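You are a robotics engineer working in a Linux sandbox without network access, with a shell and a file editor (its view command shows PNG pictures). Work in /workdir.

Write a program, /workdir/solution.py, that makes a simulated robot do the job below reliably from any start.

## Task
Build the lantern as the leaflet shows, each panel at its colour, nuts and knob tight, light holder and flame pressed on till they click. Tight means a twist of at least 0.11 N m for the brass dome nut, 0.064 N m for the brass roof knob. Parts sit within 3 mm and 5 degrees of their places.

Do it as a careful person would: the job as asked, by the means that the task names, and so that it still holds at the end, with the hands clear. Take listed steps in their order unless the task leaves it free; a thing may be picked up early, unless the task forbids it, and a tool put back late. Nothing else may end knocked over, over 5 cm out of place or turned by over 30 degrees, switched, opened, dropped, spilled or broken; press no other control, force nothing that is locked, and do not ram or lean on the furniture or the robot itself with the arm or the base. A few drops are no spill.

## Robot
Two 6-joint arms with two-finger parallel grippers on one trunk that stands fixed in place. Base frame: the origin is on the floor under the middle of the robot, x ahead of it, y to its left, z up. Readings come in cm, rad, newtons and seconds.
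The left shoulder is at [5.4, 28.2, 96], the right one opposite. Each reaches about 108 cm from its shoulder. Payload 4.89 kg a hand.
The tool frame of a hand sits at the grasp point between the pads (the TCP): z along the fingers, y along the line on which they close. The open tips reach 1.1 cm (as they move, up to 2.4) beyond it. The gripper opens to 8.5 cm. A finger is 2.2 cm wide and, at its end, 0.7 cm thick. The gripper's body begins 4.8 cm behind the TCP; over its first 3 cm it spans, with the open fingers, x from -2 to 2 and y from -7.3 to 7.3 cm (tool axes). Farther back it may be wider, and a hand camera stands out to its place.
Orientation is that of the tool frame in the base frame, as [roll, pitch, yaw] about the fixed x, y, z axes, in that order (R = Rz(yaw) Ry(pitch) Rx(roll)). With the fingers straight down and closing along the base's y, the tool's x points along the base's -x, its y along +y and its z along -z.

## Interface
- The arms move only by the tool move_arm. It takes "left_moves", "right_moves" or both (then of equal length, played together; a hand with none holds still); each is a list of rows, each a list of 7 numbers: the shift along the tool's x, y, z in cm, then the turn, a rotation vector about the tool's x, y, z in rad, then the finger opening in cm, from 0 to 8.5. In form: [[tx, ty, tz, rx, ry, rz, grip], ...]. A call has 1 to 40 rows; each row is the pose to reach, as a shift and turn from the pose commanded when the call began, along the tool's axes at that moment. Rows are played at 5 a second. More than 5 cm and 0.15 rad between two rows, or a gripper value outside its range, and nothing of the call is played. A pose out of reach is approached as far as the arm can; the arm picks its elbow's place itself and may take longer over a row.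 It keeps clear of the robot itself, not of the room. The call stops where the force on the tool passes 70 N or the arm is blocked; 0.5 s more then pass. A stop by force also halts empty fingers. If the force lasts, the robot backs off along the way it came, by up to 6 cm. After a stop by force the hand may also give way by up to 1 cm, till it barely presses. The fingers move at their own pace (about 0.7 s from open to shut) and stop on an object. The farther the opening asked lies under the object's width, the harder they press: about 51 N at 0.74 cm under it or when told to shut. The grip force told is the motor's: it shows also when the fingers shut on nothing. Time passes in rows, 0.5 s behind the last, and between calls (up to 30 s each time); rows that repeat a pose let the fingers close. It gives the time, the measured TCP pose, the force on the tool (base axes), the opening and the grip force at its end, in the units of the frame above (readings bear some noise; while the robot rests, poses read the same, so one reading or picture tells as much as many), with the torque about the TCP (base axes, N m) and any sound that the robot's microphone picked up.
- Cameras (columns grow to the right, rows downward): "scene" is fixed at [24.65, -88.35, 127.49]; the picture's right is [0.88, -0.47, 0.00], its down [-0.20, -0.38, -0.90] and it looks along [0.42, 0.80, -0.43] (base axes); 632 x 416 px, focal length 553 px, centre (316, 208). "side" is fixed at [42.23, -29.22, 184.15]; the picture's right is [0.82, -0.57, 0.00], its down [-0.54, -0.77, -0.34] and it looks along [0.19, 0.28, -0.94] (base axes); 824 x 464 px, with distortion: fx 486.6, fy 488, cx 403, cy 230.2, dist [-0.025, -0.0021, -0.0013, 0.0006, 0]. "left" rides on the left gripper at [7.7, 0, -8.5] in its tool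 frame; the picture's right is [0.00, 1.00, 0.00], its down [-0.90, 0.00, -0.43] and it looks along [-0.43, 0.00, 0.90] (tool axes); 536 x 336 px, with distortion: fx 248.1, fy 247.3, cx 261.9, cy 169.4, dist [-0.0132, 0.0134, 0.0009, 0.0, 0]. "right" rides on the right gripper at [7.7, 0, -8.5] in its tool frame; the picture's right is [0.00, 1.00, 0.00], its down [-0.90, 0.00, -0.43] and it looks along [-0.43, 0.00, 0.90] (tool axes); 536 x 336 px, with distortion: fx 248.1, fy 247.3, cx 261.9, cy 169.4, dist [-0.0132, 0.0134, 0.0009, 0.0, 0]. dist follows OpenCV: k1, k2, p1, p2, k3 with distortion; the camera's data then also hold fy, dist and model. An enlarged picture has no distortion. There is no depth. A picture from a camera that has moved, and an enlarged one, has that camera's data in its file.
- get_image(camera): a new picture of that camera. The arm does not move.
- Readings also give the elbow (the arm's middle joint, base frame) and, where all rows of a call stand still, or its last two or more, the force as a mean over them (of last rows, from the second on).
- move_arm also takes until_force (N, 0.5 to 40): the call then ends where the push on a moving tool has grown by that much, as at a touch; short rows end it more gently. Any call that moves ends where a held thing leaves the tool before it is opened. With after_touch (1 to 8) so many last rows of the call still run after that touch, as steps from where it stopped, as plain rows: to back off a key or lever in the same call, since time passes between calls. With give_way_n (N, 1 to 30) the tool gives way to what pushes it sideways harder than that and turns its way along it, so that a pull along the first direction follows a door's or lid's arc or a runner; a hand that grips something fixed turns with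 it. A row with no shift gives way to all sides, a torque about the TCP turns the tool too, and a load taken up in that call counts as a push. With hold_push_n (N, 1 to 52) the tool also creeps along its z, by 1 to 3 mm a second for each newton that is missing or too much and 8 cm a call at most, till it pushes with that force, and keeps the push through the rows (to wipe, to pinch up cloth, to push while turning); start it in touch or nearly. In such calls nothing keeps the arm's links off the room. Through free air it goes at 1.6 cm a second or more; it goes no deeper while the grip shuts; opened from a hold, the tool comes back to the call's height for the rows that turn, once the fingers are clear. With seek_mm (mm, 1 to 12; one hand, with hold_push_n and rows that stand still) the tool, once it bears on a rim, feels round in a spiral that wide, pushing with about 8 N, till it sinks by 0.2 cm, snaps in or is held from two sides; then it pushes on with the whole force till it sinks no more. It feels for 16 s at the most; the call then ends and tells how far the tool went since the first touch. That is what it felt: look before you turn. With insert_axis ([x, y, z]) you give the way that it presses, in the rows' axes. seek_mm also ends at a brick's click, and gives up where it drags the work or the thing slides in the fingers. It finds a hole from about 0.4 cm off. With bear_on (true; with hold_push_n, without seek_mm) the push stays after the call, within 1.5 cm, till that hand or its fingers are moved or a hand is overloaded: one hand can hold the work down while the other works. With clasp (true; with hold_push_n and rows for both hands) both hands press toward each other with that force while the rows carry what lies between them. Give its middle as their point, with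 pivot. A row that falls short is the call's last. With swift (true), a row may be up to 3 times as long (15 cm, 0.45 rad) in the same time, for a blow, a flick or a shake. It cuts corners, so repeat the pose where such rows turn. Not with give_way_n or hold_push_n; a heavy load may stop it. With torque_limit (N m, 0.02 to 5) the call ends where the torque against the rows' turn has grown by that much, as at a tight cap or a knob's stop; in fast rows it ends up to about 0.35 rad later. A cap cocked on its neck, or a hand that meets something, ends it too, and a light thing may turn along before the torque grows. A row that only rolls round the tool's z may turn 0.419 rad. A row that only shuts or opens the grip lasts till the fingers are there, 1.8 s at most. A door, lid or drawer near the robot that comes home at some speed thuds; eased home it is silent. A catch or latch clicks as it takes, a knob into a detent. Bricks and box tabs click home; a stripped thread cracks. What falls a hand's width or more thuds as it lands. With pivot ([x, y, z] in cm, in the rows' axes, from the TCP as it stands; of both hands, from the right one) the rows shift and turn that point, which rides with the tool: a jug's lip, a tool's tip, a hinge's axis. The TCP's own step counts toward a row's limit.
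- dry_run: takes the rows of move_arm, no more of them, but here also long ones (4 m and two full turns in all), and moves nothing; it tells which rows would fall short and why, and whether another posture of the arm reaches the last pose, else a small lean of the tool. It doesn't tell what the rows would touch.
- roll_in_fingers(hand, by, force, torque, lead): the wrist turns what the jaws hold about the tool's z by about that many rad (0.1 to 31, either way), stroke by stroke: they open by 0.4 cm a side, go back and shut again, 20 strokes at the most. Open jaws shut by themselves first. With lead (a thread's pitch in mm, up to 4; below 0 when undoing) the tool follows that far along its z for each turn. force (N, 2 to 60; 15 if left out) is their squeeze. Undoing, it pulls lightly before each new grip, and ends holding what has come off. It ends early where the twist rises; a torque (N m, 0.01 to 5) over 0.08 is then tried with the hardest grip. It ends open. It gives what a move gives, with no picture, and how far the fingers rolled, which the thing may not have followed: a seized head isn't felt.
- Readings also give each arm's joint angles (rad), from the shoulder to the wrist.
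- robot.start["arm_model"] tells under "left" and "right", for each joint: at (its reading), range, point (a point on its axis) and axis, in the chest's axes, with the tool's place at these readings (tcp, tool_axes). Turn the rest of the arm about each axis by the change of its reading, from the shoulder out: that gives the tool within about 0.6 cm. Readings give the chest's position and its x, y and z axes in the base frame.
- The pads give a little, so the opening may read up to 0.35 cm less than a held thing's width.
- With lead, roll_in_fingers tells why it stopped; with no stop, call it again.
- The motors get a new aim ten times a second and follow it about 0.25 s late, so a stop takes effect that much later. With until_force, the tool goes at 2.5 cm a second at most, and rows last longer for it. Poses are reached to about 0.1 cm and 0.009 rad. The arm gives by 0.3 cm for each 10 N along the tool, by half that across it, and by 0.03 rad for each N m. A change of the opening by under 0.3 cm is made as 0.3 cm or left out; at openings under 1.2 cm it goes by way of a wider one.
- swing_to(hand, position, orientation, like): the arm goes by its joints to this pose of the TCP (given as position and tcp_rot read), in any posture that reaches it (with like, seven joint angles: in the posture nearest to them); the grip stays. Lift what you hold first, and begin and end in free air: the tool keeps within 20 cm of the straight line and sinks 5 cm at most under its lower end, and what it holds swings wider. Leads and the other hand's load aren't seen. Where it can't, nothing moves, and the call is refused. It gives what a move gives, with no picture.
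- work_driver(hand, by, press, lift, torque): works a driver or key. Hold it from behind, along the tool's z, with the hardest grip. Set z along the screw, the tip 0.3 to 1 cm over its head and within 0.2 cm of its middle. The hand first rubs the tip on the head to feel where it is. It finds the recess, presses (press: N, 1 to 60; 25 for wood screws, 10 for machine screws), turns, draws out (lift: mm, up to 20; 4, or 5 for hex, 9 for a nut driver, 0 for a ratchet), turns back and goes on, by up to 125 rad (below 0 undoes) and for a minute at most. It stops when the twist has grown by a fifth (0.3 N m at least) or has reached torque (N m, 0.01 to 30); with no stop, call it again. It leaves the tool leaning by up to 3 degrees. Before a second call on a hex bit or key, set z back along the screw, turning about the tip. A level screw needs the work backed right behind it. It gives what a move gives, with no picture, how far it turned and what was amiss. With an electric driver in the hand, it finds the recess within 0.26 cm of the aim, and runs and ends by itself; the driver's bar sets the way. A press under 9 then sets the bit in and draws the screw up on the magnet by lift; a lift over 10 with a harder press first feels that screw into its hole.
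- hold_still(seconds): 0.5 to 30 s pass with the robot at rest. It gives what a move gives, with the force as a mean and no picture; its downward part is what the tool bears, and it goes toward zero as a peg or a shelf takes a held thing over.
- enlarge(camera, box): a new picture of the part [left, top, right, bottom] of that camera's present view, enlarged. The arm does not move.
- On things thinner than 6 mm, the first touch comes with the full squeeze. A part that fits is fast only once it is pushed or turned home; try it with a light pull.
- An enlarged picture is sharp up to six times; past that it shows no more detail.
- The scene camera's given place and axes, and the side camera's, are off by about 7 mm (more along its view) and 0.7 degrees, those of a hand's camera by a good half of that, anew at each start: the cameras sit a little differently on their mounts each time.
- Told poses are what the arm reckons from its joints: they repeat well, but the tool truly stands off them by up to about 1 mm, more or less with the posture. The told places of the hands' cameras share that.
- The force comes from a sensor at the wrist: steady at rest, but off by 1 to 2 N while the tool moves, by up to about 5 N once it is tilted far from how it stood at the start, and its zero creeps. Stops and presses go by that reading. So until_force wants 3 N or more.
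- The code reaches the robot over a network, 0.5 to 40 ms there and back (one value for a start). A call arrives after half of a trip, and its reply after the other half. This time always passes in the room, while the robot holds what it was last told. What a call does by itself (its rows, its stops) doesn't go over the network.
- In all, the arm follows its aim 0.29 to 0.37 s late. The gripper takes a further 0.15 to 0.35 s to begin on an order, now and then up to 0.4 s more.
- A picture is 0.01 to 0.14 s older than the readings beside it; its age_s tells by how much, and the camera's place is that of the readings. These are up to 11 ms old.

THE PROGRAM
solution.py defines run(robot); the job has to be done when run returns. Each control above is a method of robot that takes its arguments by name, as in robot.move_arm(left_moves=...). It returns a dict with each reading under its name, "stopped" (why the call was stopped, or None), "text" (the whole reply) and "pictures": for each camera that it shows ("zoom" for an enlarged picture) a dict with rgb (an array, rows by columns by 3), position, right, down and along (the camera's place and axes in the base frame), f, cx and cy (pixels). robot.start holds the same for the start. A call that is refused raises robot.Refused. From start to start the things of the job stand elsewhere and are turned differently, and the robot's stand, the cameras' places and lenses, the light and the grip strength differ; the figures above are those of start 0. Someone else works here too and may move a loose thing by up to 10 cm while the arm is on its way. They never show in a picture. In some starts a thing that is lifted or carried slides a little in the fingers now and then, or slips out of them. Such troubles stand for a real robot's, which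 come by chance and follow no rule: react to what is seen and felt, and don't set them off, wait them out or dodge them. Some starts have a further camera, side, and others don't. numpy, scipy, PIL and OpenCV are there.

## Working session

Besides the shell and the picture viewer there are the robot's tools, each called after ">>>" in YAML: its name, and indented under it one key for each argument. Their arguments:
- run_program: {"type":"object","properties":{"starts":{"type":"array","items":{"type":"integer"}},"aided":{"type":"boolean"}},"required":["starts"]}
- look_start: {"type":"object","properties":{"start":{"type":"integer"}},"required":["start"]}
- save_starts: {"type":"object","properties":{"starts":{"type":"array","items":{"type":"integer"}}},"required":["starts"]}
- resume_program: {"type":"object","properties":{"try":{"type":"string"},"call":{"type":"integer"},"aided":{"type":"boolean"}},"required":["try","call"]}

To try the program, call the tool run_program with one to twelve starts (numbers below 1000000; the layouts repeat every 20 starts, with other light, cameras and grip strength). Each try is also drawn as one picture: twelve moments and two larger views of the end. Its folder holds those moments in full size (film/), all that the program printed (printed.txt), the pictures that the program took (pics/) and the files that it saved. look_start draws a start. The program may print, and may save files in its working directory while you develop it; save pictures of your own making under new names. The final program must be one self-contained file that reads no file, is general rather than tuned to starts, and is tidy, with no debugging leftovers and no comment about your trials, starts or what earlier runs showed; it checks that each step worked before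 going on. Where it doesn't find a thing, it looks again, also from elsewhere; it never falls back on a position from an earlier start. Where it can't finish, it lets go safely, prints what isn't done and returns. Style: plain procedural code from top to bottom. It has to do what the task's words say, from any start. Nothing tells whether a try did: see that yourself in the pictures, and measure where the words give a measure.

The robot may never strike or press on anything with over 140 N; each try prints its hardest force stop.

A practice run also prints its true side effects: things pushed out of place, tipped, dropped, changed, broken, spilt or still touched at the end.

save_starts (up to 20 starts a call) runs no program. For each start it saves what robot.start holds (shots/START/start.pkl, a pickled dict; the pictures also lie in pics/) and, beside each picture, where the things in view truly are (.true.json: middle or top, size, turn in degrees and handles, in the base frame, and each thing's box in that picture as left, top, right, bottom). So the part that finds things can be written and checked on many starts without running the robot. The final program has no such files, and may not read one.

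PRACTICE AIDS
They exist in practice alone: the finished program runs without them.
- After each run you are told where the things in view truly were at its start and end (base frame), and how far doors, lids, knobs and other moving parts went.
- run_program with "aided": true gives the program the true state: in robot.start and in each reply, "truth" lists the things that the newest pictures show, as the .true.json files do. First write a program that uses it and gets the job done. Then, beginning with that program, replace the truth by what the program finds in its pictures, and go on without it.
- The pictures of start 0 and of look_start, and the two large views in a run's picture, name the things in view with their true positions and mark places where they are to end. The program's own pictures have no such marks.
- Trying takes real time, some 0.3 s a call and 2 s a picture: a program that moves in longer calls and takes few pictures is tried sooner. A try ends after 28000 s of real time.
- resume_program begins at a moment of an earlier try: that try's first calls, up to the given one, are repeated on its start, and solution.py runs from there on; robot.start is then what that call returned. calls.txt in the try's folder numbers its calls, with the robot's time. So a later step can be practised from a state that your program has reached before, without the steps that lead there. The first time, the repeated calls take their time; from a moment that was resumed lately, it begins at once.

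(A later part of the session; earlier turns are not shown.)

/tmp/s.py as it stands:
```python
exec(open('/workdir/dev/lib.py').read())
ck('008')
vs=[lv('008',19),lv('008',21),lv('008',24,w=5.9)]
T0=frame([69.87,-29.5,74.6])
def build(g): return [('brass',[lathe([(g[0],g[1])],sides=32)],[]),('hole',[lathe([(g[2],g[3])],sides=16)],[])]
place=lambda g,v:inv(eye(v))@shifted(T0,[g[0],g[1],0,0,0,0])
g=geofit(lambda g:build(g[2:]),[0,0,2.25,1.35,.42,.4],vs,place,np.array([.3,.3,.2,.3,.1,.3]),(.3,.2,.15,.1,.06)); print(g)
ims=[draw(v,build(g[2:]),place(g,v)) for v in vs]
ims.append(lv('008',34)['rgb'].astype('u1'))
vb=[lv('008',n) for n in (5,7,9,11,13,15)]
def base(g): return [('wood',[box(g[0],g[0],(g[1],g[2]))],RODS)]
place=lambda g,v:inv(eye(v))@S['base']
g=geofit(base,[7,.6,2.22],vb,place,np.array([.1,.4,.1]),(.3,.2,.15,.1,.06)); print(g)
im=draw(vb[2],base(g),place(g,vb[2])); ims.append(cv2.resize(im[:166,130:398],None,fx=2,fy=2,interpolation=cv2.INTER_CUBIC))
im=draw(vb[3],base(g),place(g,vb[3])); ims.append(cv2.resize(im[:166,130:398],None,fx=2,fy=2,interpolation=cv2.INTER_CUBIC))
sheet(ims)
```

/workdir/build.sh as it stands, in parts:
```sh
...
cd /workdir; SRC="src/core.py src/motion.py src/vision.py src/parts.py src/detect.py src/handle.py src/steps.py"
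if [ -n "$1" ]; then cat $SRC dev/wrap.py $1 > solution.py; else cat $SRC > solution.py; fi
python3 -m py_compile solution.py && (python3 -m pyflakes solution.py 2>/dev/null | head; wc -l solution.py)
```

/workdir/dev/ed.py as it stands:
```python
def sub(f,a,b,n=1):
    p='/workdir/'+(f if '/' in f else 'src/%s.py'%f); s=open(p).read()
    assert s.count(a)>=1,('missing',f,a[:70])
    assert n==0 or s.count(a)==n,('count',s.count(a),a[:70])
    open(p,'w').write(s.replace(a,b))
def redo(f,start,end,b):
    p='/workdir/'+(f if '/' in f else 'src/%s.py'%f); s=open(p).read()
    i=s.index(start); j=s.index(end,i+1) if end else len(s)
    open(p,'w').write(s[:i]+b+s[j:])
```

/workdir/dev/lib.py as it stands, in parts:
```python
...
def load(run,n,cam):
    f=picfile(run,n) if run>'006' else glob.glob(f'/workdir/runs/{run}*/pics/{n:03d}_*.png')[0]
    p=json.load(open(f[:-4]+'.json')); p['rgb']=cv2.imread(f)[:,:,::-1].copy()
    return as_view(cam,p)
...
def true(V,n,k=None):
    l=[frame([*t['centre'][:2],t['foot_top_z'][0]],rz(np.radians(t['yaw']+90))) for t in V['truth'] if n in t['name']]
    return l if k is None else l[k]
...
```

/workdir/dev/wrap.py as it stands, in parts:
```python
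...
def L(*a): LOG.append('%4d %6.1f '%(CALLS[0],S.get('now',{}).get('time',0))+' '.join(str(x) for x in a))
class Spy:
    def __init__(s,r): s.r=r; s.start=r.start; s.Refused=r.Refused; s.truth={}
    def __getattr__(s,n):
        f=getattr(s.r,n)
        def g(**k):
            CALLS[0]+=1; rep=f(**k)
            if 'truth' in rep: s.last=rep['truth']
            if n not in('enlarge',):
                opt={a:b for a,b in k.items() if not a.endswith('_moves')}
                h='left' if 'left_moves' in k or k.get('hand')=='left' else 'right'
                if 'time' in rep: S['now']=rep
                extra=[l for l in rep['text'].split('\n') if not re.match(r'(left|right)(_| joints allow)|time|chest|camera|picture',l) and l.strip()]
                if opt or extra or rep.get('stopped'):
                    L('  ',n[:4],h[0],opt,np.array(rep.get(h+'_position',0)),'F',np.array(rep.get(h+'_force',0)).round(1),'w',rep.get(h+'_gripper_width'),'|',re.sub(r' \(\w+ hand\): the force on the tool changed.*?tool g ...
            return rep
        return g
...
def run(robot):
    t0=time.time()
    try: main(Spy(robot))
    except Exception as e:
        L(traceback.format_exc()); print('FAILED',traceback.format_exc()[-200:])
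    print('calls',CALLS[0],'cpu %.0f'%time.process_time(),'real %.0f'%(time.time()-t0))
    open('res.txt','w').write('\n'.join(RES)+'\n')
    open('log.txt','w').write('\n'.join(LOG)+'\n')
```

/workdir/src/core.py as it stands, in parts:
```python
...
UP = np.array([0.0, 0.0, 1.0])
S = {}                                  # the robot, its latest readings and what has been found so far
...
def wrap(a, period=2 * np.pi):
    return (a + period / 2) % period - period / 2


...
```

```bash
cd /workdir && python3 - <<'E'
exec(open('dev/ed.py').read())
sub('dev/wrap.py',"""            CALLS[0]+=1; rep=f(**k)
""","""            if S['now']['time']>CAP[0]: raise TimeUp()
            CALLS[0]+=1; rep=f(**k)
""")
sub('dev/wrap.py',"class Spy:","class TimeUp(BaseException): pass\nCAP=[3600]\nclass Spy:")
sub('dev/wrap.py',"    except Exception as e:\n        L(traceback","    except TimeUp: L('!! TIME UP'); print('TIME UP')\n    except Exception as e:\n        L(traceback")
E
python3 lg.py 018 | cut -c1-130 | awk '/^018/{n=0} n++<14' | head -150; for s in 9 12 18; do grep CHECKPOINT runs/018_start$s/log.txt | awk '{printf "%s:%s:%d ", $4,$1,$2}'; echo; done
```

```text
018_start1 last: 4726 8072.2 CHECKPOINT square
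      222 389.5 !! put_flame the flame does not click home
      256 450.9 !! put_flame the flame does not click home
      288 509.4 !! put_flame the flame does not click home
      320 568.5 !! put_flame the flame does not click home
      770 1353.2 !! hover the pink slipped out of the fingers
      801 1420.4 !! take something is in the way of the fingers at the pink
      830 1491.2 !! take something is in the way of the fingers at the pink
      918 1693.5 !! hand_over the left hand was stopped on its way: stopped in row 4 (right hand): the force on the tool passed it
      919 1695.0 !! back_off the right hand did not get where it was sent
      923 1700.4 !! put_panel the pink slipped out of the fingers
     1082 2139.3 !! take the fingers did not close on the pink
     1173 2416.8 !! locate the right hand did not get where it was sent
     1190 2443.0 !! locate the right hand did not get where it was sent
018_start4 last: 1306 2207.6 CHECKPOINT square
      87 157.5 !! put_holder the holder does not click home
      237 407.8 !! put_flame the flame does not click home
      270 466.3 !! put_flame the flame does not click home
      304 526.6 !! put_flame the flame does not click home
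      336 584.7 !! put_flame the flame does not click home
      475 817.2 !! put_flame the flame does not click home
      507 874.8 !! put_flame the flame does not click home
      540 933.2 !! put_flame the flame does not click home
      573 992.2 !! put_flame the flame does not click home
      606 1051.0 !! put_flame the flame does not click home
      639 1109.8 !! put_flame the flame does not click home
      667 1162.0 !! put_flame the flame does not click home
     1399 2396.5 !! locate the frame is not to be found
018_start7 last: 1055 1863.7 CHECKPOINT square
      530 940.9 !! hand_over the pink panel is not in the left hand as it should be
      557 989.7 !! hand_over something is in the way of the fingers at the pink panel
      584 1041.2 !! hand_over something is in the way of the fingers at the pink panel
      611 1091.6 !! hand_over something is in the way of the fingers at the pink panel
      638 1140.9 !! hand_over something is in the way of the fingers at the pink panel
      667 1192.1 !! back_off the left hand did not get where it was sent
      694 1242.9 !! hand_over the pink panel is not in the left hand as it should be
      713 1278.1 !! hand_over the left hand did not get where it was sent
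      741 1332.6 !! hand_over the pink panel is not in the left hand as it should be
      768 1385.7 !! hand_over the pink panel is not in the left hand as it should be
      795 1436.3 !! hand_over the pink panel is not in the left hand as it should be
      795 1436.3 GAVE UP pink the pink panel is not in the left hand as it should be
      865 1568.0 !! hand_over the left hand did not get where it was sent
018_start8 last: 1898 3235.3 CHECKPOINT square
      243 414.2 !! put_flame the flame does not click home
      275 464.2 !! take the fingers did not close on the flame
      296 498.3 !! take the flame lies where no hand can take it
      316 530.6 !! take the flame lies where no hand can take it
      336 562.9 !! take the flame lies where no hand can take it
      356 595.1 !! take the flame lies where no hand can take it
      376 627.4 !! take the flame lies where no hand can take it
      396 659.6 !! take the flame lies where no hand can take it
      416 691.8 !! take the flame lies where no hand can take it
      436 724.0 !! take the flame lies where no hand can take it
      456 756.2 !! take the flame lies where no hand can take it
      476 788.5 !! take the flame lies where no hand can take it
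      476 788.5 GAVE UP flame the flame lies where no hand can take it
018_start9 last:  859 1433.2 CHECKPOINT square
      961 1634.5 !! locate the frame is not to be found
     1073 1846.4 !! locate the frame is not to be found
     1073 1846.4 GAVE UP frame the frame is not to be found
018_start10 last: 3099 4442.6 CHECKPOINT square
      49 97.3 !! take the holder is no longer where it was seen
      356 584.2 !! put_post the post does not sit at its place
      690 1138.4 !! seat the yellow does not go down to its place
      722 1180.7 !! seat the yellow does not go down to its place
      759 1227.9 !! seat the yellow does not go down to its place
      870 1402.3 !! seat the yellow does not go down to its place
      931 1480.7 !! seat the yellow does not go down to its place
      968 1531.6 !! seat the yellow does not go down to its place
     1056 1684.8 !! put_panel the yellow panel does not sit at its place
     1419 2220.7 !! enter the blue does not go in
     1542 2380.3 !! enter the blue does not go in
     1680 2555.8 !! enter the blue does not go in
     1848 2795.2 !! enter the blue does not go in
018_start12 last:  846 1388.9 CHECKPOINT square
      92 158.8 !! put_holder the holder does not click home
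      939 1572.9 !! locate the frame is not to be found
     1049 1789.3 !! take the frame is no longer where it was seen
     1180 2053.1 !! locate the frame is not to be found
     1180 2053.1 GAVE UP frame the frame is not to be found
018_start14 last: 1781 2959.3 CHECKPOINT square
      172 289.8 !! take the flame is no longer where it was seen
      228 378.8 !! put_flame the flame does not click home
      265 440.0 !! put_flame the flame does not click home
      290 478.0 !! take the flame lies where no hand can take it
      310 509.8 !! take the flame lies where no hand can take it
      330 541.6 !! take the flame lies where no hand can take it
      350 573.4 !! take the flame lies where no hand can take it
      370 605.2 !! take the flame lies where no hand can take it
      390 636.9 !! take the flame lies where no hand can take it
      410 668.5 !! take the flame lies where no hand can take it
      430 700.2 !! take the flame lies where no hand can take it
      450 731.9 !! take the flame lies where no hand can take it
      450 731.9 GAVE UP flame the flame lies where no hand can take it
018_start17 last: 1466 2435.8 CHECKPOINT square
      144 237.1 !! take the fingers did not close on the flame
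      603 1001.0 !! put_panel the pink does not come to sit right in the hand
      738 1225.0 !! put_panel the pink does not come to sit right in the hand
      943 1572.0 !! put_panel the yellow does not come to sit right in the hand
     1078 1799.8 !! put_panel the yellow does not come to sit right in the hand
     1213 2026.5 !! put_panel the yellow does not come to sit right in the hand
     1563 2632.6 !! locate the frame is not to be found
     1678 2852.9 !! locate the frame is not to be found
     1678 2852.9 GAVE UP frame the frame is not to be found
018_start18 last:  707 1222.9 CHECKPOINT square
      810 1428.8 !! locate the frame is not to be found
      926 1661.1 !! locate the frame is not to be found
      926 1661.1 GAVE UP frame the frame is not to be found
prep:34:67 holder:84:150 near:97:173 light:137:233 flame:223:375 post0:296:499 post1:378:636 post2:458:763 post3:508:846 green:579:971 pink:652:1096 yellow:718:1217 blue:815:1382 square:859:1433 
prep:34:65 holder:115:198 near:115:198 light:156:261 flame:243:400 post0:298:492 post1:347:579 post2:389:652 post3:441:737 green:503:837 pink:580:968 yellow:665:1111 blue:748:1256 square:846:1388 
prep:34:68 holder:80:149 near:80:149 light:120:213 flame:226:388 post0:274:476 post1:339:585 post2:386:666 post3:428:742 green:477:830 pink:525:916 yellow:595:1044 blue:665:1172 square:707:1222 
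```

```bash
cd /workdir && python3 lg.py 018_start18 707 812 'detect|meas|examined|locate|!!' | cut -c1-200 | head -50
```

```text
 707 1222.9 meas #363 post n2 sh 0.46 [70.4 -15.57 75.86] yaw 3.5 tilt 0.1 TRUE [70.4, -15.6] z75.8 y-88.0 t0
 707 1222.9 meas #364 post n2 sh 0.47 [70.69 -25.54 75.87] yaw 92.1 tilt 0.1 TRUE [70.7, -25.5] z75.8 y2.0 t0
 707 1222.9 meas #365 post n2 sh 0.50 [80.75 -25.34 75.88] yaw -177.6 tilt 0.1 TRUE [80.8, -25.3] z75.8 y92.0 t0
 707 1222.9 meas #366 post n2 sh 0.51 [80.43 -15.29 75.85] yaw -86.9 tilt 0.1 TRUE [80.4, -15.3] z75.8 y-177.0 t0
 718 1230.7 meas #367 rod n2 sh 0.47 [80.45 -15.26 89.81] yaw 1.7 tilt 0.0 
 718 1230.7 meas #368 rod n2 sh 0.64 [80.7 -25.26 89.85] yaw 1.7 tilt 0.0 
 718 1230.7 meas #369 rod n2 sh 0.67 [70.43 -15.57 89.91] yaw 1.7 tilt 0.0 
 718 1230.7 meas #370 rod n2 sh 0.75 [70.7 -25.58 89.71] yaw 1.7 tilt 0.0 
 718 1230.7 locate frame
 720 1234.4 detect frame z74.3 0.75(83,-43)
 724 1243.0 meas #371 frame n2 sh 0.93 [81.56 -43.55 75.83] yaw 0.0 tilt 0.5 TRUE [81.6, -43.5] z75.6 y-90.0 t0 ag 0.64
 724 1243.0 meas #372 frame n2 sh 0.93 [81.56 -43.55 75.85] yaw 0.0 tilt 0.6 TRUE [81.6, -43.5] z75.6 y-90.0 t0 ag 0.64
 724 1243.0 examined frame q 1.68 [81.56 -43.55 75.83] yaw 0.0 tilt 0.0
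 726 1246.0 detect frame z74.3 0.73(83,-43)
 728 1251.5 detect frame z74.3 0.65(82,-43)
 730 1256.8 detect frame z74.3 0.66(83,-44) 0.36(80,-44)
 734 1268.3 detect frame z74.3 0.68(82,-42) 0.52(80,-90) 0.38(82,-90) 0.33(106,-89) 0.32(80,-100)
 738 1277.4 meas #373 frame n2 sh 0.94 [81.58 -43.58 75.83] yaw -0.0 tilt 0.8 TRUE [81.6, -43.5] z75.6 y-90.0 t0 ag 0.65
 738 1277.4 meas #374 frame n2 sh 0.93 [81.58 -43.58 75.85] yaw -0.0 tilt 0.8 TRUE [81.6, -43.5] z75.6 y-90.0 t0 ag 0.65
 738 1277.4 examined frame q 1.69 [81.58 -43.58 75.83] yaw -0.0 tilt 0.0
 742 1284.5 meas #375 frame n2 sh 0.24 [78.92 -91.42 74.68] yaw -0.2 tilt 0.8 TRUE [81.6, -43.5] z75.6 y-90.0 t0 ag 0.33
 742 1284.5 meas #376 frame n2 sh 0.24 [78.89 -90.74 74.47] yaw -0.1 tilt 2.1 TRUE [81.6, -43.5] z75.6 y-90.0 t0 ag 0.39
 742 1284.5 examined frame q 0.00 [79.75 -89.63 74.3] yaw 0.0 tilt 0.0
 745 1291.2 detect frame z74.3 0.26(77,-18)
 747 1294.8 detect frame z74.3 0.38(47,-24) 0.32(47,-20) 0.31(47,8) 0.30(47,-16) 0.30(47,28)
 751 1302.7 detect frame z74.3 0.30(75,47) 0.29(47,-5) 0.28(63,47) 0.28(47,-0) 0.28(47,6)
 753 1307.4 detect frame z74.3 0.65(82,-45) 0.25(75,-21)
 758 1319.5 meas #377 frame n2 sh 0.88 [81.56 -43.58 75.79] yaw 0.1 tilt 1.1 TRUE [81.6, -43.5] z75.6 y-90.0 t0 ag 0.62
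 758 1319.5 meas #378 frame n2 sh 0.88 [81.56 -43.58 75.83] yaw 0.1 tilt 1.0 TRUE [81.6, -43.5] z75.6 y-90.0 t0 ag 0.61
 758 1319.5 examined frame q 1.60 [81.55 -43.57 75.79] yaw 0.1 tilt 0.0
 760 1321.9 detect frame z74.3 0.74(82,-43)
 764 1330.7 meas #379 frame n2 sh 0.91 [81.57 -43.52 75.8] yaw 0.1 tilt 1.0 TRUE [81.6, -43.5] z75.6 y-90.0 t0 ag 0.66
 764 1330.7 meas #380 frame n2 sh 0.91 [81.57 -43.52 75.82] yaw 0.1 tilt 1.2 TRUE [81.6, -43.5] z75.6 y-90.0 t0 ag 0.66
 764 1330.7 examined frame q 1.67 [81.57 -43.51 75.8] yaw 0.1 tilt 0.0
 766 1333.7 detect frame z74.3 0.73(83,-43)
 768 1338.4 detect frame z74.3 0.61(82,-43)
 770 1342.7 detect frame z74.3 0.67(82,-44) 0.46(83,-41)
 774 1352.0 meas #381 frame n2 sh 0.93 [81.58 -43.53 75.86] yaw -0.0 tilt 0.9 TRUE [81.6, -43.5] z75.6 y-90.0 t0 ag 0.68
 774 1352.0 meas #382 frame n2 sh 0.92 [81.58 -43.53 75.87] yaw -0.0 tilt 1.0 TRUE [81.6, -43.5] z75.6 y-90.0 t0 ag 0.68
 774 1352.0 examined frame q 1.71 [81.58 -43.54 75.86] yaw -0.0 tilt 0.0
 778 1362.6 detect frame z74.3 0.67(83,-42) 0.52(80,-89) 0.37(83,-89) 0.33(106,-89) 0.32(80,-100)
 782 1371.7 meas #383 frame n2 sh 0.27 [78.96 -90.91 75.6] yaw -0.3 tilt 1.3 TRUE [81.6, -43.5] z75.6 y-90.0 t0 ag 0.40
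 782 1371.7 meas #384 frame n2 sh 0.23 [78.89 -90.64 74.5] yaw -0.2 tilt 1.4 TRUE [81.6, -43.5] z75.6 y-90.0 t0 ag 0.41
 782 1371.7 examined frame q 0.77 [78.94 -90.91 75.6] yaw -0.3 tilt 0.0
 788 1380.9 meas #385 frame n2 sh 0.15 [78.83 -90.61 74.47] yaw -0.4 tilt 0.4 TRUE [81.6, -43.5] z75.6 y-90.0 t0 ag 0.32
 788 1380.9 meas #386 frame n2 sh 0.20 [78.66 -90.7 74.76] yaw -2.5 tilt 9.1 TRUE [81.6, -43.5] z75.6 y-90.0 t0 ag 0.33
 788 1380.9 examined frame q 0.00 [83.04 -89.46 74.3] yaw 0.0 tilt 0.0
 791 1387.6 detect frame z74.3 0.26(77,-18)
 793 1391.1 detect frame z74.3 0.39(47,-24) 0.32(47,-20) 0.31(47,8) 0.30(47,28) 0.30(47,-16)
 798 1402.5 examined frame q 0.00 [46.85 -23.94 74.3] yaw 0.0 tilt 0.0
```

```bash
cd /workdir && python3 - <<'E'
import json,glob,collections
d=collections.defaultdict(set)
for f in glob.glob('shots/*/pics/*side*.true.json')+glob.glob('shots/*/pics/*scene*.true.json'):
    j=json.load(open(f)); L=j if isinstance(j,list) else j.get('things',j)
    for t in L:
        if isinstance(t,dict) and 'foot_top_z' in t: d[t['name'].rstrip('0123456789 ')].add(tuple(t['foot_top_z']))
for k,v in d.items(): print(k,sorted(v)[:6])
E
python3 lg.py 018_start1 175 322 'put_flame|press|hold_push|until_force|meas.*(flame|light)|hold #|is_there' | cut -c1-210 | head -60
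```

```text
lantern base [(74.0, 89.7)]
grooved corner post [(74.6, 86.6)]
yellow sun panel [(74.6, 86.5)]
green leaf panel [(74.6, 86.5)]
blue wave panel [(74.6, 86.5)]
pink heart panel [(74.6, 86.5)]
battery tea light [(74.6, 77.7)]
lantern top frame [(75.1, 76.9), (75.6, 76.6)]
lantern roof [(74.6, 79.5)]
brass dome nut [(73.6, 76.1), (74.0, 75.8), (74.6, 76.4)]
 184 328.6 meas #72 flame n2 sh 0.84 [72.35 -63.42 74.09] yaw -1.7 tilt 0.4 ag 0.40
 184 328.6 meas #73 flame n2 sh 0.84 [72.35 -63.42 74.1] yaw -2.0 tilt 0.5 ag 0.39
 187 332.8 meas #74 flame n1 sh 0.92 [72.36 -63.38 74.06] yaw -1.8 tilt 0.1 
 187 332.8 meas #75 flame n4 sh 0.87 [72.37 -63.4 74.02] yaw -1.9 tilt 0.2 
 188 335.3 move r {u3.0} [72.4 -63.37 76.72] F [0.4 -0.4 -0.3] w 2.67 | 
 190 339.1 move r {u4.0} [72.39 -63.39 79.72] F [0.6 0.2 -0.7] w 1.32 | 
 191 339.1 hold #79 r flame fits 4 sh 0.80 d [0.02 -0.04 0.01] rot [0. -0. 0.]
 196 347.3 hold #84 r flame fits 4 sh 0.90 d [-0.1 -0.02 0.15] rot [0. -0. -0.]
 199 350.4 hold #85 r flame fits 1 sh 0.90 d [0. -0.01 -0.] rot [0. 0. 0.]
 201 354.0 move r {u4.0} [80.66 -16.97 82.71] F [0.5 -0.2 -0.5] w 1.32 | 
 206 361.1 move r {u10.0} [80.68 -16.98 82.01] F [1.5 -0.7 2.2] w 1.32 | 
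 207 362.3 move r {u4.0} [80.65 -16.97 82.] F [2.4 -1.3 1.6] w 1.32 | s4 TOUCH
 208 364.0 press
 213 374.9 move r {u5.0} [80.8 -17.1 83.15] F [1.5 0.1 2.8] w 0.84 | s23 TOUCH
 214 376.0 move r {'hold_push_n': 12} [80.76 -17.12 82.58] F [0.6 0.2 -0.5] w 1.32 | s3 (right hand): the held thing left the tool; the commanded pose is now the measured one
 215 378.7 move r {'hold_push_n': 12} [80.82 -17.14 82.32] F [0.3 0. 12.5] w 1.32 | 
 216 381.4 move r {'hold_push_n': 22} [80.84 -17.14 82.29] F [-1.7 -0.6 21.6] w 1.32 | 
 217 384.1 move r {'hold_push_n': 32} [80.81 -17.13 81.83] F [-4.4 -1.7 31.9] w 1.32 | heard: snap
 222 389.5 -> press -1.31
 222 389.5 !! put_flame the flame does not click home
 231 404.0 put_flame
 236 411.4 meas #87 light n2 sh 0.56 [80.68 -17.18 76.41] yaw -9.2 tilt 0.1 TRUE [80.7, -17.1] z76.3 y-74.0 t0
 236 411.4 is_there flame
 241 418.7 meas #88 flame n2 sh 0.72 [80.68 -17.17 78.76] yaw -9.3 tilt 0.0 
 241 418.7 -> is_there 1.0
 241 418.7 press
 245 430.1 move r {u5.0} [80.71 -17.13 82.99] F [0.5 0.7 0.1] w 0.76 | s23 TOUCH
 246 433.5 move r {'hold_push_n': 12} [80.78 -17.13 82.83] F [-1.4 -2. 12.6] w 0.84 | 
 247 436.1 move r {'hold_push_n': 22} [80.78 -17.14 82.83] F [-2.5 -1.1 21.3] w 0.84 | 
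 248 438.8 move r {'hold_push_n': 32} [80.79 -17.13 82.83] F [-5.5 -1.8 33.] w 0.84 | 
 249 441.5 move r {'hold_push_n': 42} [80.79 -17.14 82.82] F [-5.8 -0.5 41.7] w 0.84 | 
 250 444.2 move r {'hold_push_n': 52} [80.79 -17.13 82.82] F [-6.8 -2.4 53.] w 0.84 | 
 256 450.9 -> press -0.32
 256 450.9 !! put_flame the flame does not click home
 265 465.4 put_flame
 270 472.8 meas #90 light n2 sh 0.68 [80.8 -17.18 76.37] yaw -9.5 tilt 0.1 TRUE [80.8, -17.1] z76.3 y-80.0 t0
 270 472.8 is_there flame
 275 480.1 meas #91 flame n2 sh 0.78 [80.79 -17.17 78.75] yaw -9.3 tilt 0.0 
 275 480.1 -> is_there 1.0
 275 480.1 press
 278 490.5 move r {u5.0} [80.82 -17.18 82.96] F [-0.1 0.1 0.1] w 0.76 | s23 TOUCH
 279 493.2 move r {'hold_push_n': 12} [80.87 -17.19 82.82] F [-1.2 -1.8 12.4] w 0.88 | 
 280 495.9 move r {'hold_push_n': 22} [80.87 -17.2 82.82] F [-2.3 -0.8 21.5] w 0.88 | 
 281 498.6 move r {'hold_push_n': 32} [80.89 -17.2 82.82] F [-5.8 -1.6 32.7] w 0.88 | 
 282 501.3 move r {'hold_push_n': 42} [80.89 -17.2 82.81] F [-6.1 -0.3 41.8] w 0.88 | 
 283 504.0 move r {'hold_push_n': 52} [80.91 -17.21 82.76] F [-5.1 -0.6 51.9] w 0.92 | 
 288 509.4 -> press -0.38
 288 509.4 !! put_flame the flame does not click home
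 297 523.9 put_flame
 302 531.3 meas #93 light n2 sh 0.70 [80.82 -17.16 76.36] yaw -9.4 tilt 0.0 TRUE [80.8, -17.1] z76.3 y-90.0 t0
 302 531.3 is_there flame
 307 538.7 meas #94 flame n2 sh 0.81 [80.8 -17.14 78.75] yaw -9.4 tilt 0.1 
 307 538.7 -> is_there 1.0
 307 538.7 press
 310 549.0 move r {u5.0} [80.85 -17.17 82.95] F [0.4 0.1 0.9] w 0.8 | s23 TOUCH
 311 551.7 move r {'hold_push_n': 12} [80.91 -17.16 82.79] F [-1.4 -2.3 12.7] w 0.88 | 
 312 554.4 move r {'hold_push_n': 22} [80.91 -17.17 82.79] F [-2.3 -1.4 21.8] w 0.88 | 
 313 557.1 move r {'hold_push_n': 32} [80.93 -17.17 82.77] F [-5.5 -2. 32.9] w 0.92 | 
 314 560.4 move r {'hold_push_n': 42} [81. -17.17 82.32] F [-2.8 -1.7 40.] w 1.25 | 
 315 563.1 move r {'hold_push_n': 52} [80.95 -17.16 81.14] F [-3.8 -0.7 51.3] w 1.27 | 
```

```bash
cd /workdir && grep -n -A22 "^def press" old/src015/steps.py; grep -n -A16 "^def put_flame" old/src015/steps.py; for s in 0 1 2 3 6 11 13 19; do echo "-- $s"; awk '/put_flame/{f=1} /CHECKPOINT flame/{f=0} f&&/hold_push|-> press|!!/' runs/015_start$s/log.txt | sed 's/  */ /g' | cut -c1-130 | head -12; done
```

```text
164:def press(T, width, pushes):
165-    """Presses on the point T with the fingertips, harder and harder, till it clicks. Returns how far above T they end."""
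166-    G = handiest([T @ tips_at((0, 0, 0), a, 0, width) @ frame((0, 0 if width else 0.35, 0)) for a in SIDES.values()])
167-    travel('right', raised(G, 2.0), grip=width)
168-    settle('right', raised(G, 2.0))
169-    high = lower('right', S['aim', 'right'][2, 3] - G[2, 3] + 0.6, 5.0, 0.15) - 0.6
170-    for push in pushes:
171-        if high > -0.4 and not S['clicked']:
172-            yielding = frame(0.015 * force('right') * (1, 1, 0)) @ S['aim', 'right']
173-            play('right', [yielding] * 10, hold_push_n=push)
174-    high = tcp('right')[2, 3] - G[2, 3]
175-    ease('right')
176-    go('right', raised(S['aim', 'right'], 2.0))
177-    return high
178-
179-
180-def click_home(kind, T, top, width):
181-    if not -0.4 < press(raised(T, top), width, (12, 22, 32, 42, 52)) < (0.4 if S['clicked'] else 0.1):
182-        raise Trouble('the %s does not click home' % kind)
183-    record(kind, T)
184-
185-
186-def put_holder():
224:def put_flame():
225-    T = flatten(needed(sight_part('light', on_base(2.3)), 'light'))
226-    if not is_there('flame', on_base(4.78)):
227-        fetch('flame')
228-        S['clicked'] = False
229-        enter(hover(all_round(raised(T, 3.45), 24)), 0.85)
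230-        lower('right', 0.7, 4.0, 0.15)
231-        let_go('right')
232-    click_home('flame', frame(vec(*T[:2, 3], on_base(4.68)[2, 3]), S['base'][:3, :3]), 2.6, 0.0)
233-
234-
235-def put_post(a):
236-    if not is_there('post', post_place(a)):
237-        T = post_place(a)
238-        T[:3, 3] = sight_rods([rz(a) @ (-5, 5, 0)])[0] + 0.4 * UP
239-        fetch('post', [T])
240-        enter(hover([T]), 1.2)
-- 0
 179 281.1 move r {'hold_push_n': 12} [ 74.35 -11.83 83.65] F [-0.7 -0.4 13.1] w 0.0 | 
 180 283.7 move r {'hold_push_n': 22} [ 74.42 -11.84 83.5 ] F [-2.8 -0.8 22.9] w 0.0 | heard: snap
 184 287.9 -> press -0.09
-- 1
 192 337.9 move r {'hold_push_n': 12} [ 81.4 -16.69 83.78] F [-0.9 0.4 11.3] w 0.0 | 
 193 340.6 move r {'hold_push_n': 22} [ 81.55 -16.69 83.64] F [ 0.3 -0.3 23.2] w 0.0 | 
 194 343.3 move r {'hold_push_n': 32} [ 81.57 -16.19 82.77] F [ 3.2 11.5 31.4] w 0.0 | 
 195 345.9 move r {'hold_push_n': 42} [ 81.73 -15.43 81.51] F [ 6.3 26.3 39.3] w 0.0 | heard: snap
 200 351.4 -> press -2.15
 200 351.4 !! put_flame the flame does not click home
 224 392.0 -> press 0.06
-- 2
 204 341.6 move r {'hold_push_n': 12} [ 76.13 -15.75 83.76] F [-0.7 0.5 11.4] w 0.0 | 
 205 344.2 move r {'hold_push_n': 22} [ 76.25 -15.67 83.55] F [ 0.4 1.6 21.2] w 0.0 | 
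 206 346.9 move r {'hold_push_n': 32} [ 76.29 -15.65 83.5 ] F [-2.2 0.5 31.8] w 0.0 | 
 207 349.6 move r {'hold_push_n': 42} [ 76.31 -15.65 83.48] F [-4.2 0.8 43.1] w 0.0 | 
 208 352.3 move r {'hold_push_n': 52} [ 76.26 -15.08 82.74] F [-1.7 14.2 44.8] w 0.0 | 
 213 357.7 -> press -0.98
 213 357.7 !! put_flame the flame does not click home
 236 398.3 move r {'hold_push_n': 12} [ 76.17 -15.69 83.66] F [ 0.1 1.8 11.1] w 0.0 | heard: snap
 240 402.6 -> press -0.06
-- 3
 235 346.2 !! enter the flame does not go in
 235 346.2 !! put_flame the flame does not go in
 336 469.8 !! enter the flame does not go in
 336 469.8 !! put_flame the flame does not go in
 367 512.8 -> press 0.05
-- 6
 204 337.5 move r {'hold_push_n': 12} [ 79.55 -12.13 83.78] F [-0.4 0. 12.4] w 0.0 | 
 205 340.1 move r {'hold_push_n': 22} [ 79.51 -12.13 83.61] F [-1.8 -0.2 21.6] w 0.0 | heard: snap
 210 345.2 -> press -0.15
-- 11
 147 242.8 !! take the flame slipped out of the fingers
 147 242.8 !! put_flame the flame slipped out of the fingers
 224 373.5 move r {'hold_push_n': 12} [72.03 -8.3 83.74] F [-0.8 -0.3 12.1] w 0.0 | 
 225 376.2 move r {'hold_push_n': 22} [72.01 -8.28 83.58] F [-1.8 -1.3 21.9] w 0.0 | heard: snap
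 229 380.6 -> press -0.14
-- 13
 164 246.9 !! take something is in the way of the fingers at the flame
 164 246.9 !! put_flame something is in the way of the fingers at the flame
 207 315.5 !! take the fingers did not close on the flame
 207 315.5 !! put_flame the fingers did not close on the flame
 291 447.8 move r {'hold_push_n': 12} [71.76 -7.2 83.76] F [-1.5 -1. 12.1] w 0.0 | 
 292 450.4 move r {'hold_push_n': 22} [71.81 -7.13 83.66] F [ 1. 0.2 22.3] w 0.0 | 
 293 453.0 move r {'hold_push_n': 32} [71.86 -7.18 83.64] F [-1. -0.6 33. ] w 0.0 | 
 294 455.7 move r {'hold_push_n': 42} [71.86 -7.18 83.63] F [-1.4 -0.6 42.5] w 0.0 | 
 295 458.3 move r {'hold_push_n': 52} [71.89 -7.14 83.62] F [-3.6 -1.9 51.9] w 0.0 | 
 300 463.4 -> press -0.12
-- 19
 205 335.7 move r {'hold_push_n': 12} [ 80.07 -12.58 83.72] F [-0.4 0. 12. ] w 0.0 | 
 206 338.4 move r {'hold_push_n': 22} [ 80.04 -12.58 83.58] F [-2.4 -0.6 22.9] w 0.0 | heard: snap
 211 343.6 -> press -0.11
```

```bash
cd /workdir && for s in 4 7 8 9 10 12 14 17 18; do echo "-- $s"; awk '/put_flame/{f=1} /CHECKPOINT flame/{f=0} f&&/hold_push|-> press|!!|until_force.: (5|10)\.0/' runs/018_start$s/log.txt | sed 's/  */ /g;s/{.hold_push_n.: /{h/;s/{.until_force.: /{u/' | cut -c1-120 | head -12; done
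```

```text
-- 4
 224 384.0 move r {u10.0} [ 71.49 -16.61 82.07] F [1.1 0.2 1.3] w 1.33 | 
 230 396.7 move r {u5.0} [ 71.64 -16.68 82.97] F [-0.6 -0.2 2.3] w 0.82 | stopped in row 23 TOUCH
 231 397.7 move r {h12} [ 71.6 -16.73 82.53] F [ 0.3 -0.3 0.9] w 1.12 | stopped in row 3 (right hand): the held thing le
 232 400.4 move r {h12} [ 71.65 -16.69 82.49] F [-3.1 -0.8 13.1] w 1.12 | 
 233 403.1 move r {h22} [ 71.61 -16.69 82.4 ] F [-3.9 0.2 23.1] w 1.12 | heard: snap
 237 407.8 -> press -0.74
 237 407.8 !! put_flame the flame does not click home
 259 446.9 move r {u5.0} [ 71.71 -16.71 82.95] F [-0.4 0.6 0.2] w 0.71 | stopped in row 23 TOUCH
 260 449.6 move r {h12} [ 71.75 -16.7 82.79] F [-1.7 1.2 12. ] w 0.85 | 
 261 452.2 move r {h22} [ 71.75 -16.69 82.78] F [-2.6 -0.5 22.5] w 0.85 | 
 262 454.9 move r {h32} [ 71.75 -16.7 82.78] F [-3.8 -0.2 32. ] w 0.85 | 
 263 457.5 move r {h42} [ 71.76 -16.69 82.78] F [-5.6 -0.4 42.4] w 0.85 | 
-- 7
 190 334.3 move r {u10.0} [ 79.74 -15.54 81.5 ] F [ 0.7 -0.4 -0.3] w 1.28 | 
 197 348.0 move r {u5.0} [ 79.85 -15.47 82.95] F [0.1 0. 2.1] w 0.8 | stopped in row 23 TOUCH
 198 348.8 move r {h12} [ 79.83 -15.47 82.93] F [ 0.5 -0.3 -0.5] w 0.84 | stopped in row 2 (right hand): the held thing 
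 199 351.5 move r {h12} [ 79.93 -15.47 82.98] F [-1.8 -1.2 11.2] w 0.76 | 
 200 354.2 move r {h22} [ 79.92 -15.47 82.89] F [-5. -2. 22.2] w 0.76 | heard: snap
 205 359.4 -> press -0.22
-- 8
 236 401.2 move r {u10.0} [75.35 -5.09 82.35] F [0. 0. 3.7] w 1.32 | 
 242 413.1 move r {u5.0} [75.6 -5.04 82.57] F [0.7 0.5 0.1] w 0.76 | 
 243 414.2 -> press -0.63
 243 414.2 !! put_flame the flame does not click home
 275 464.2 !! take the fingers did not close on the flame
 275 464.2 !! put_flame the fingers did not close on the flame
 296 498.3 !! take the flame lies where no hand can take it
 296 498.3 !! put_flame the flame lies where no hand can take it
 316 530.6 !! take the flame lies where no hand can take it
 316 530.6 !! put_flame the flame lies where no hand can take it
 336 562.9 !! take the flame lies where no hand can take it
 336 562.9 !! put_flame the flame lies where no hand can take it
-- 9
 205 345.8 move r {u10.0} [74.7 -3.14 81.66] F [ 0.3 -0.4 0.3] w 1.29 | 
 215 362.7 move r {u5.0} [74.75 -3.13 82.85] F [ 0.2 -0.9 1.3] w 0.84 | stopped in row 23 TOUCH
 216 365.4 move r {h12} [74.78 -3.15 82.83] F [-0.7 -0.9 12.1] w 0.84 | 
 217 368.0 move r {h22} [74.81 -3.12 82.85] F [-3.3 -2. 21.3] w 0.87 | 
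 218 370.7 move r {h32} [74.79 -3.13 82.71] F [-4.5 -4.1 31.9] w 0.87 | heard: snap
 223 375.9 -> press -0.37
-- 10
 218 354.8 move r {u10.0} [69.64 -2.98 82.04] F [ 0.3 -0.5 3.3] w 1.29 | 
 225 367.5 move r {u5.0} [69.75 -2.99 82.99] F [-0.1 -0.1 0.7] w 0.86 | stopped in row 23 TOUCH
 226 370.1 move r {h12} [69.76 -2.98 82.95] F [-0.7 -2. 12.5] w 0.86 | 
 227 372.7 move r {h22} [69.74 -3.02 82.87] F [-2.5 -3. 20.6] w 0.86 | heard: snap
 231 376.8 -> press -0.33
-- 12
 225 369.3 move r {u10.0} [ 76.49 -16.59 82.03] F [1. 1.1 3.5] w 1.32 | 
 229 375.0 move r {u10.0} [ 76.48 -16.58 82.01] F [2.3 1. 3.8] w 1.32 | 
 235 387.4 move r {u5.0} [ 76.6 -16.44 82.95] F [ 0.3 -0.2 0.4] w 0.88 | stopped in row 23 TOUCH
 236 390.0 move r {h12} [ 76.65 -16.42 82.93] F [-0.4 -0.3 12. ] w 0.88 | 
 237 392.7 move r {h22} [ 76.67 -16.43 82.9 ] F [-2.9 -0.7 21.9] w 0.88 | 
 238 395.3 move r {h32} [ 76.64 -16.4 82.8 ] F [-5.8 -1.6 32. ] w 0.88 | heard: snap
 243 400.4 -> press -0.35
-- 14
 172 289.8 !! take the flame is no longer where it was seen
 172 289.8 !! put_flame the flame is no longer where it was seen
 213 352.5 move r {u10.0} [ 80.7 -21.76 81.77] F [-0.3 0.9 -0.7] w 1.33 | 
 219 364.9 move r {u5.0} [ 80.79 -21.8 83.02] F [-0.7 0.9 0.3] w 1.01 | stopped in row 23 TOUCH
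 220 367.5 move r {h12} [ 80.84 -21.8 82.42] F [-2.9 1.5 11.8] w 1.19 | 
 221 370.1 move r {h22} [ 80.83 -21.78 82.41] F [-2.1 0.8 20.2] w 1.19 | 
 222 372.7 move r {h32} [ 80.78 -21.76 82.28] F [-5.3 0.2 31.7] w 1.19 | heard: snap
 228 378.8 -> press -0.88
 228 378.8 !! put_flame the flame does not click home
 255 422.0 move r {u5.0} [ 80.96 -21.69 82.86] F [-0.5 1. 0.6] w 0.79 | stopped in row 23 TOUCH
 256 424.6 move r {h12} [ 80.95 -21.68 82.74] F [-1. -0.4 11.7] w 0.86 | 
 257 427.2 move r {h22} [ 80.95 -21.69 82.74] F [-1.8 0.5 20.4] w 0.86 | 
-- 17
 144 237.1 !! take the fingers did not close on the flame
 144 237.1 !! put_flame the fingers did not close on the flame
 220 348.0 move r {u10.0} [ 79.56 -21.41 82.02] F [0.7 0. 3.7] w 1.32 | stops so far: 1, the hardest at 70 N
 226 360.0 move r {u5.0} [ 79.72 -21.47 82.91] F [0.4 0. 1.1] w 0.84 | stops so far: 1, the hardest at 70 N stopped in r
 227 362.6 move r {h12} [ 79.71 -21.46 82.93] F [-0.3 -0.4 12. ] w 0.76 | stops so far: 1, the hardest at 70 N
 228 365.1 move r {h22} [ 79.72 -21.46 82.85] F [-2.8 -1.2 21.6] w 0.76 | heard: snap stops so far: 1, the hardest at 70
 234 370.9 -> press -0.22
-- 18
 209 359.2 move r {u10.0} [ 75.34 -20.34 82.16] F [0.8 0. 2.5] w 1.33 | 
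 219 376.2 move r {u5.0} [ 75.6 -20.34 82.95] F [-0.5 0.2 1. ] w 0.84 | stopped in row 23 TOUCH
 220 378.9 move r {h12} [ 75.62 -20.32 82.93] F [-0.7 -1.1 12.6] w 0.84 | 
 221 381.6 move r {h22} [ 75.63 -20.35 82.92] F [-1. 0. 21.5] w 0.84 | 
 222 384.3 move r {h32} [ 75.65 -20.38 82.82] F [-5.9 -2.3 32.3] w 0.84 | heard: snap
 226 388.6 -> press -0.37
```

```bash
cd /workdir && python3 lg.py 018_start8 200 296 | cut -c1-190 | grep -v "meas.*\(nut\|knob\)" | head -70; grep -E "^ *(23[0-9]|24[0-3]) " runs/018_start8/res.txt | cut -c1-170
```

```text
 200 339.2 hold #80 r flame fits 4 sh 0.69 d [-0.01 0.01 0.] rot [-0. 0. 0.]
 201 340.3 -> bring [70.3 -52.29 77.14] yaw 145.0 tilt 120.7
 202 344.2 move r {u3.0} [70.28 -52.31 76.2] F [5.7 -1.8 2.9] w 1.32 | s17 TOUCH
 204 346.9 locate flame
 207 351.4 detect flame z74.3 0.39(69,-51)
 212 362.2 detect flame z74.3 0.45(69,-51)
 217 372.5 meas #81 flame n2 sh 0.77 [68.7 -51.22 74.13] yaw -2.9 tilt 0.8 ag 0.42
 217 372.5 meas #82 flame n2 sh 0.85 [68.7 -51.23 74.13] yaw -3.7 tilt 1.3 ag 0.42
 217 372.5 examined flame q 1.29 [68.72 -51.21 74.13] yaw -2.9 tilt 0.0
 217 372.5 take flame
 217 372.5 grip right [68.72 -51.21 76.83] z [0. 0. -1.] x [-0.84 0.54 0.] w 1.28 2.6799999999999997
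 220 376.4 meas #83 flame n1 sh 0.92 [68.74 -51.25 74.14] yaw -2.9 tilt 0.0 
 220 376.4 meas #84 flame n4 sh 0.86 [68.71 -51.23 74.21] yaw -2.8 tilt 0.1 
 221 378.9 move r {u3.0} [68.73 -51.28 76.96] F [1. 0.3 0.1] w 2.68 | 
 223 382.9 move r {u4.0} [68.65 -51.26 79.92] F [0.8 0.4 -0.3] w 1.32 | 
 224 382.9 hold #88 r flame fits 4 sh 0.85 d [-0.16 0.03 0.14] rot [-0. -0. 0.]
 227 389.9 meas #89 base n1 sh 0.85 [75.7 -5.03 74.12] yaw -1.9 tilt 0.1 TRUE [75.7, -5.0] z74.0 y-92.0 t0
 227 389.9 -> seems_unmoved 1.0
 227 389.9 bring right
 229 391.0 hold #90 r flame fits 1 sh 0.86 d [-0.01 0.01 -0.] rot [-0. 0. -0.]
 232 394.0 hold #94 r flame fits 4 sh 0.76 d [-0.13 0. 0.18] rot [-0. 0.01 0.]
 233 395.1 -> bring [75.39 -5.07 83.02] yaw 178.0 tilt 179.5
 234 397.5 move r {u4.0} [75.38 -5.06 83.01] F [0.9 0.3 0.] w 1.32 | 
 234 397.5 -> hover [75.39 -5.07 83.02] yaw 178.0 tilt 179.5
 236 401.2 move r {u10.0} [75.35 -5.09 82.35] F [0. 0. 3.7] w 1.32 | 
 237 402.5 move r {u4.0} [75.36 -5.09 82.35] F [0.8 0.5 0.9] w 1.32 | s3 TOUCH
 242 413.1 move r {u5.0} [75.6 -5.04 82.57] F [0.7 0.5 0.1] w 0.76 | 
 243 414.2 -> press -0.63
 243 414.2 !! put_flame the flame does not click home
 243 414.2 back_off
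 252 428.2 meas #95 base n2 sh 0.87 [75.68 -5. 74.13] yaw -1.8 tilt 0.1 TRUE [75.7, -5.0] z74.0 y-92.0 t0
 252 428.2 -> find_lantern 0.04
 252 428.2 put_flame
 257 435.5 meas #96 light n2 sh 0.72 [75.66 -5.04 76.51] yaw -2.1 tilt 0.0 TRUE [75.7, -5.1] z76.3 y-3.0 t0
 262 442.8 meas #97 flame n2 sh 0.06 [76. -4.83 78.95] yaw -1.8 tilt 0.0 
 262 442.8 -> is_there 0.0
 262 442.8 locate flame
 264 445.9 detect flame z74.3 0.85(71,-7)t95
 264 445.9 detect flame z75.9 0.79(71,-7)t95
 264 445.9 detect flame z78.3 0.73(71,-7)t95
 264 445.9 detect flame z88.9 0.31(70,-8)
 268 452.7 meas #98 flame n2 sh 0.11 [71.49 -6.6 74.96] yaw 0.5 tilt 0.2 ag 0.45
 268 452.7 meas #99 flame n2 sh 0.70 [69.68 -6.7 76.61] yaw -131.5 tilt 91.7 ag 0.51
 268 452.7 meas #100 flame n2 sh 0.22 [71.85 -6.45 74.72] yaw -0.8 tilt 17.0 ag 0.45
 268 452.7 examined flame q 1.21 [69.68 -6.7 76.61] yaw -131.5 tilt 91.7
 268 452.7 take flame
 268 452.7 grip right [69.13 -6.72 78.64] z [0.56 0.02 -0.83] x [-0.82 -0.02 -0.56] w 1.28 2.6799999999999997
 272 458.4 meas #105 flame n1 sh 0.59 [69.67 -6.76 76.65] yaw -178.3 tilt 91.7 
 272 458.4 meas #106 flame n4 sh 0.46 [69.67 -6.77 76.65] yaw -176.9 tilt 91.7 
 273 461.3 move r {u3.0} [69.13 -6.75 78.89] F [-1.5 1.6 -2.1] w 2.64 | s11 TOUCH
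 275 464.2 !! take the fingers did not close on the flame
 275 464.2 !! put_flame the fingers did not close on the flame
 275 464.2 back_off
 285 480.6 meas #107 base n2 sh 0.86 [75.7 -5.01 74.11] yaw -1.8 tilt 0.1 TRUE [75.7, -5.0] z74.0 y-92.0 t0
 285 480.6 -> find_lantern 0.03
 285 480.6 put_flame
 290 488.0 meas #108 light n2 sh 0.72 [75.66 -5.04 76.46] yaw -2.1 tilt 0.1 TRUE [75.7, -5.1] z76.3 y-3.0 t0
 290 488.0 -> is_there 0.0
 290 488.0 locate flame
 292 491.5 detect flame z74.3 0.88(72,-6)t95
 292 491.5 detect flame z75.9 0.85(72,-6)t95
 292 491.5 detect flame z78.3 0.75(71,-6)t95
 292 491.5 detect flame z88.9 0.26(68,-8)
 296 498.3 meas #109 flame n2 sh 0.22 [71.05 -6.4 75.99] yaw -1.8 tilt 0.6 ag 0.53
 296 498.3 meas #110 flame n2 sh 0.91 [70.64 -6.84 76.56] yaw 125.4 tilt 88.7 ag 0.71
 296 498.3 meas #111 flame n2 sh 0.86 [70.63 -6.85 76.46] yaw -39.7 tilt 84.2 ag 0.71
 296 498.3 examined flame q 1.62 [70.64 -6.84 76.56] yaw 125.4 tilt 88.7
 296 498.3 take flame
 296 498.3 !! take the flame lies where no hand can take it
 296 498.3 !! put_flame the flame lies where no hand can take it
 230 r n2  move [-0.01 -0.   -0.  ] err mm [-0.72 -0.21 -0.45] rot mrad [ 0. -0.  1.] F [ 0.6  0.2 -0.4] w 1.32 42N 
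 231 r n6  move [  0.     0.   -10.26] err mm [-0.92 -0.01  0.13] rot mrad [ 0. -0.  1.] F [ 0.8  0.  -0.1] w 1.32 42N 
 233 r n2  move [-0.14  0.    0.18] err mm [-0.49  0.16 -0.05] rot mrad [-3. -1.  1.] F [ 1.3  0.2 -0.5] w 1.32 42N 
 234 r n9  move [ 0.   0.  -2.5] err mm [-0.09  0.06 -0.05] rot mrad [-3. -1.  1.] F [0.9 0.3 0. ] w 1.32 42N {'until_force': 4.0}
 235 r n4  move [0. 0. 0.] err mm [-0.09  0.06  0.05] rot mrad [-3. -1.  1.] F [ 0.8  0.3 -0.2] w 1.32 42N 
 236 r n8  move [ 0.    0.   -0.85] err mm [-0.39 -0.24  1.85] rot mrad [-3. -1.  1.] F [0.  0.  3.7] w 1.32 42N {'until_force': 10.0}
 237 r n5  move [ 0.   0.  -0.7] err mm [-0.29 -0.24  8.85] rot mrad [-3. -1.  1.] F [0.8 0.5 0.9] w 1.32 42N {'until_force': 4.0}
 238 r n3  move [0. 0. 0.] err mm [-0.29 -0.14  0.1 ] rot mrad [-3. -1.  1.] F [1.1 0.4 0.1] w 2.56 0N 
 239 r n4  move [ 0.    0.   11.02] err mm [-0.59 -0.34 -0.5 ] rot mrad [-3. -1.  1.] F [ 1.2  0.1 -0.5] w 2.56 0N 
 240 r n2  move [0.26 0.03 0.  ] err mm [-0.62 -0.2   0.  ] rot mrad [ 0. -0. -4.] F [ 0.9  0.1 -0.4] w 0.76 0N 
 241 r n3  move [ 0.    0.   -6.17] err mm [-0.32 -0.2  -0.43] rot mrad [ 0. -0. -4.] F [0.6 0.2 0.3] w 0.76 0N 
 242 r n23 move [ 0.   0.  -4.6] err mm [-0.52 -0.   -0.33] rot mrad [ 0. -0. -4.] F [0.7 0.5 0.1] w 0.76 0N {'until_force': 5.0}
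 243 r n2  move [0. 0. 2.] err mm [-0.1  0.1  0. ] rot mrad [ 0. -0. -4.] F [ 0.9 -0.1 -0.2] w 0.76 0N 
```

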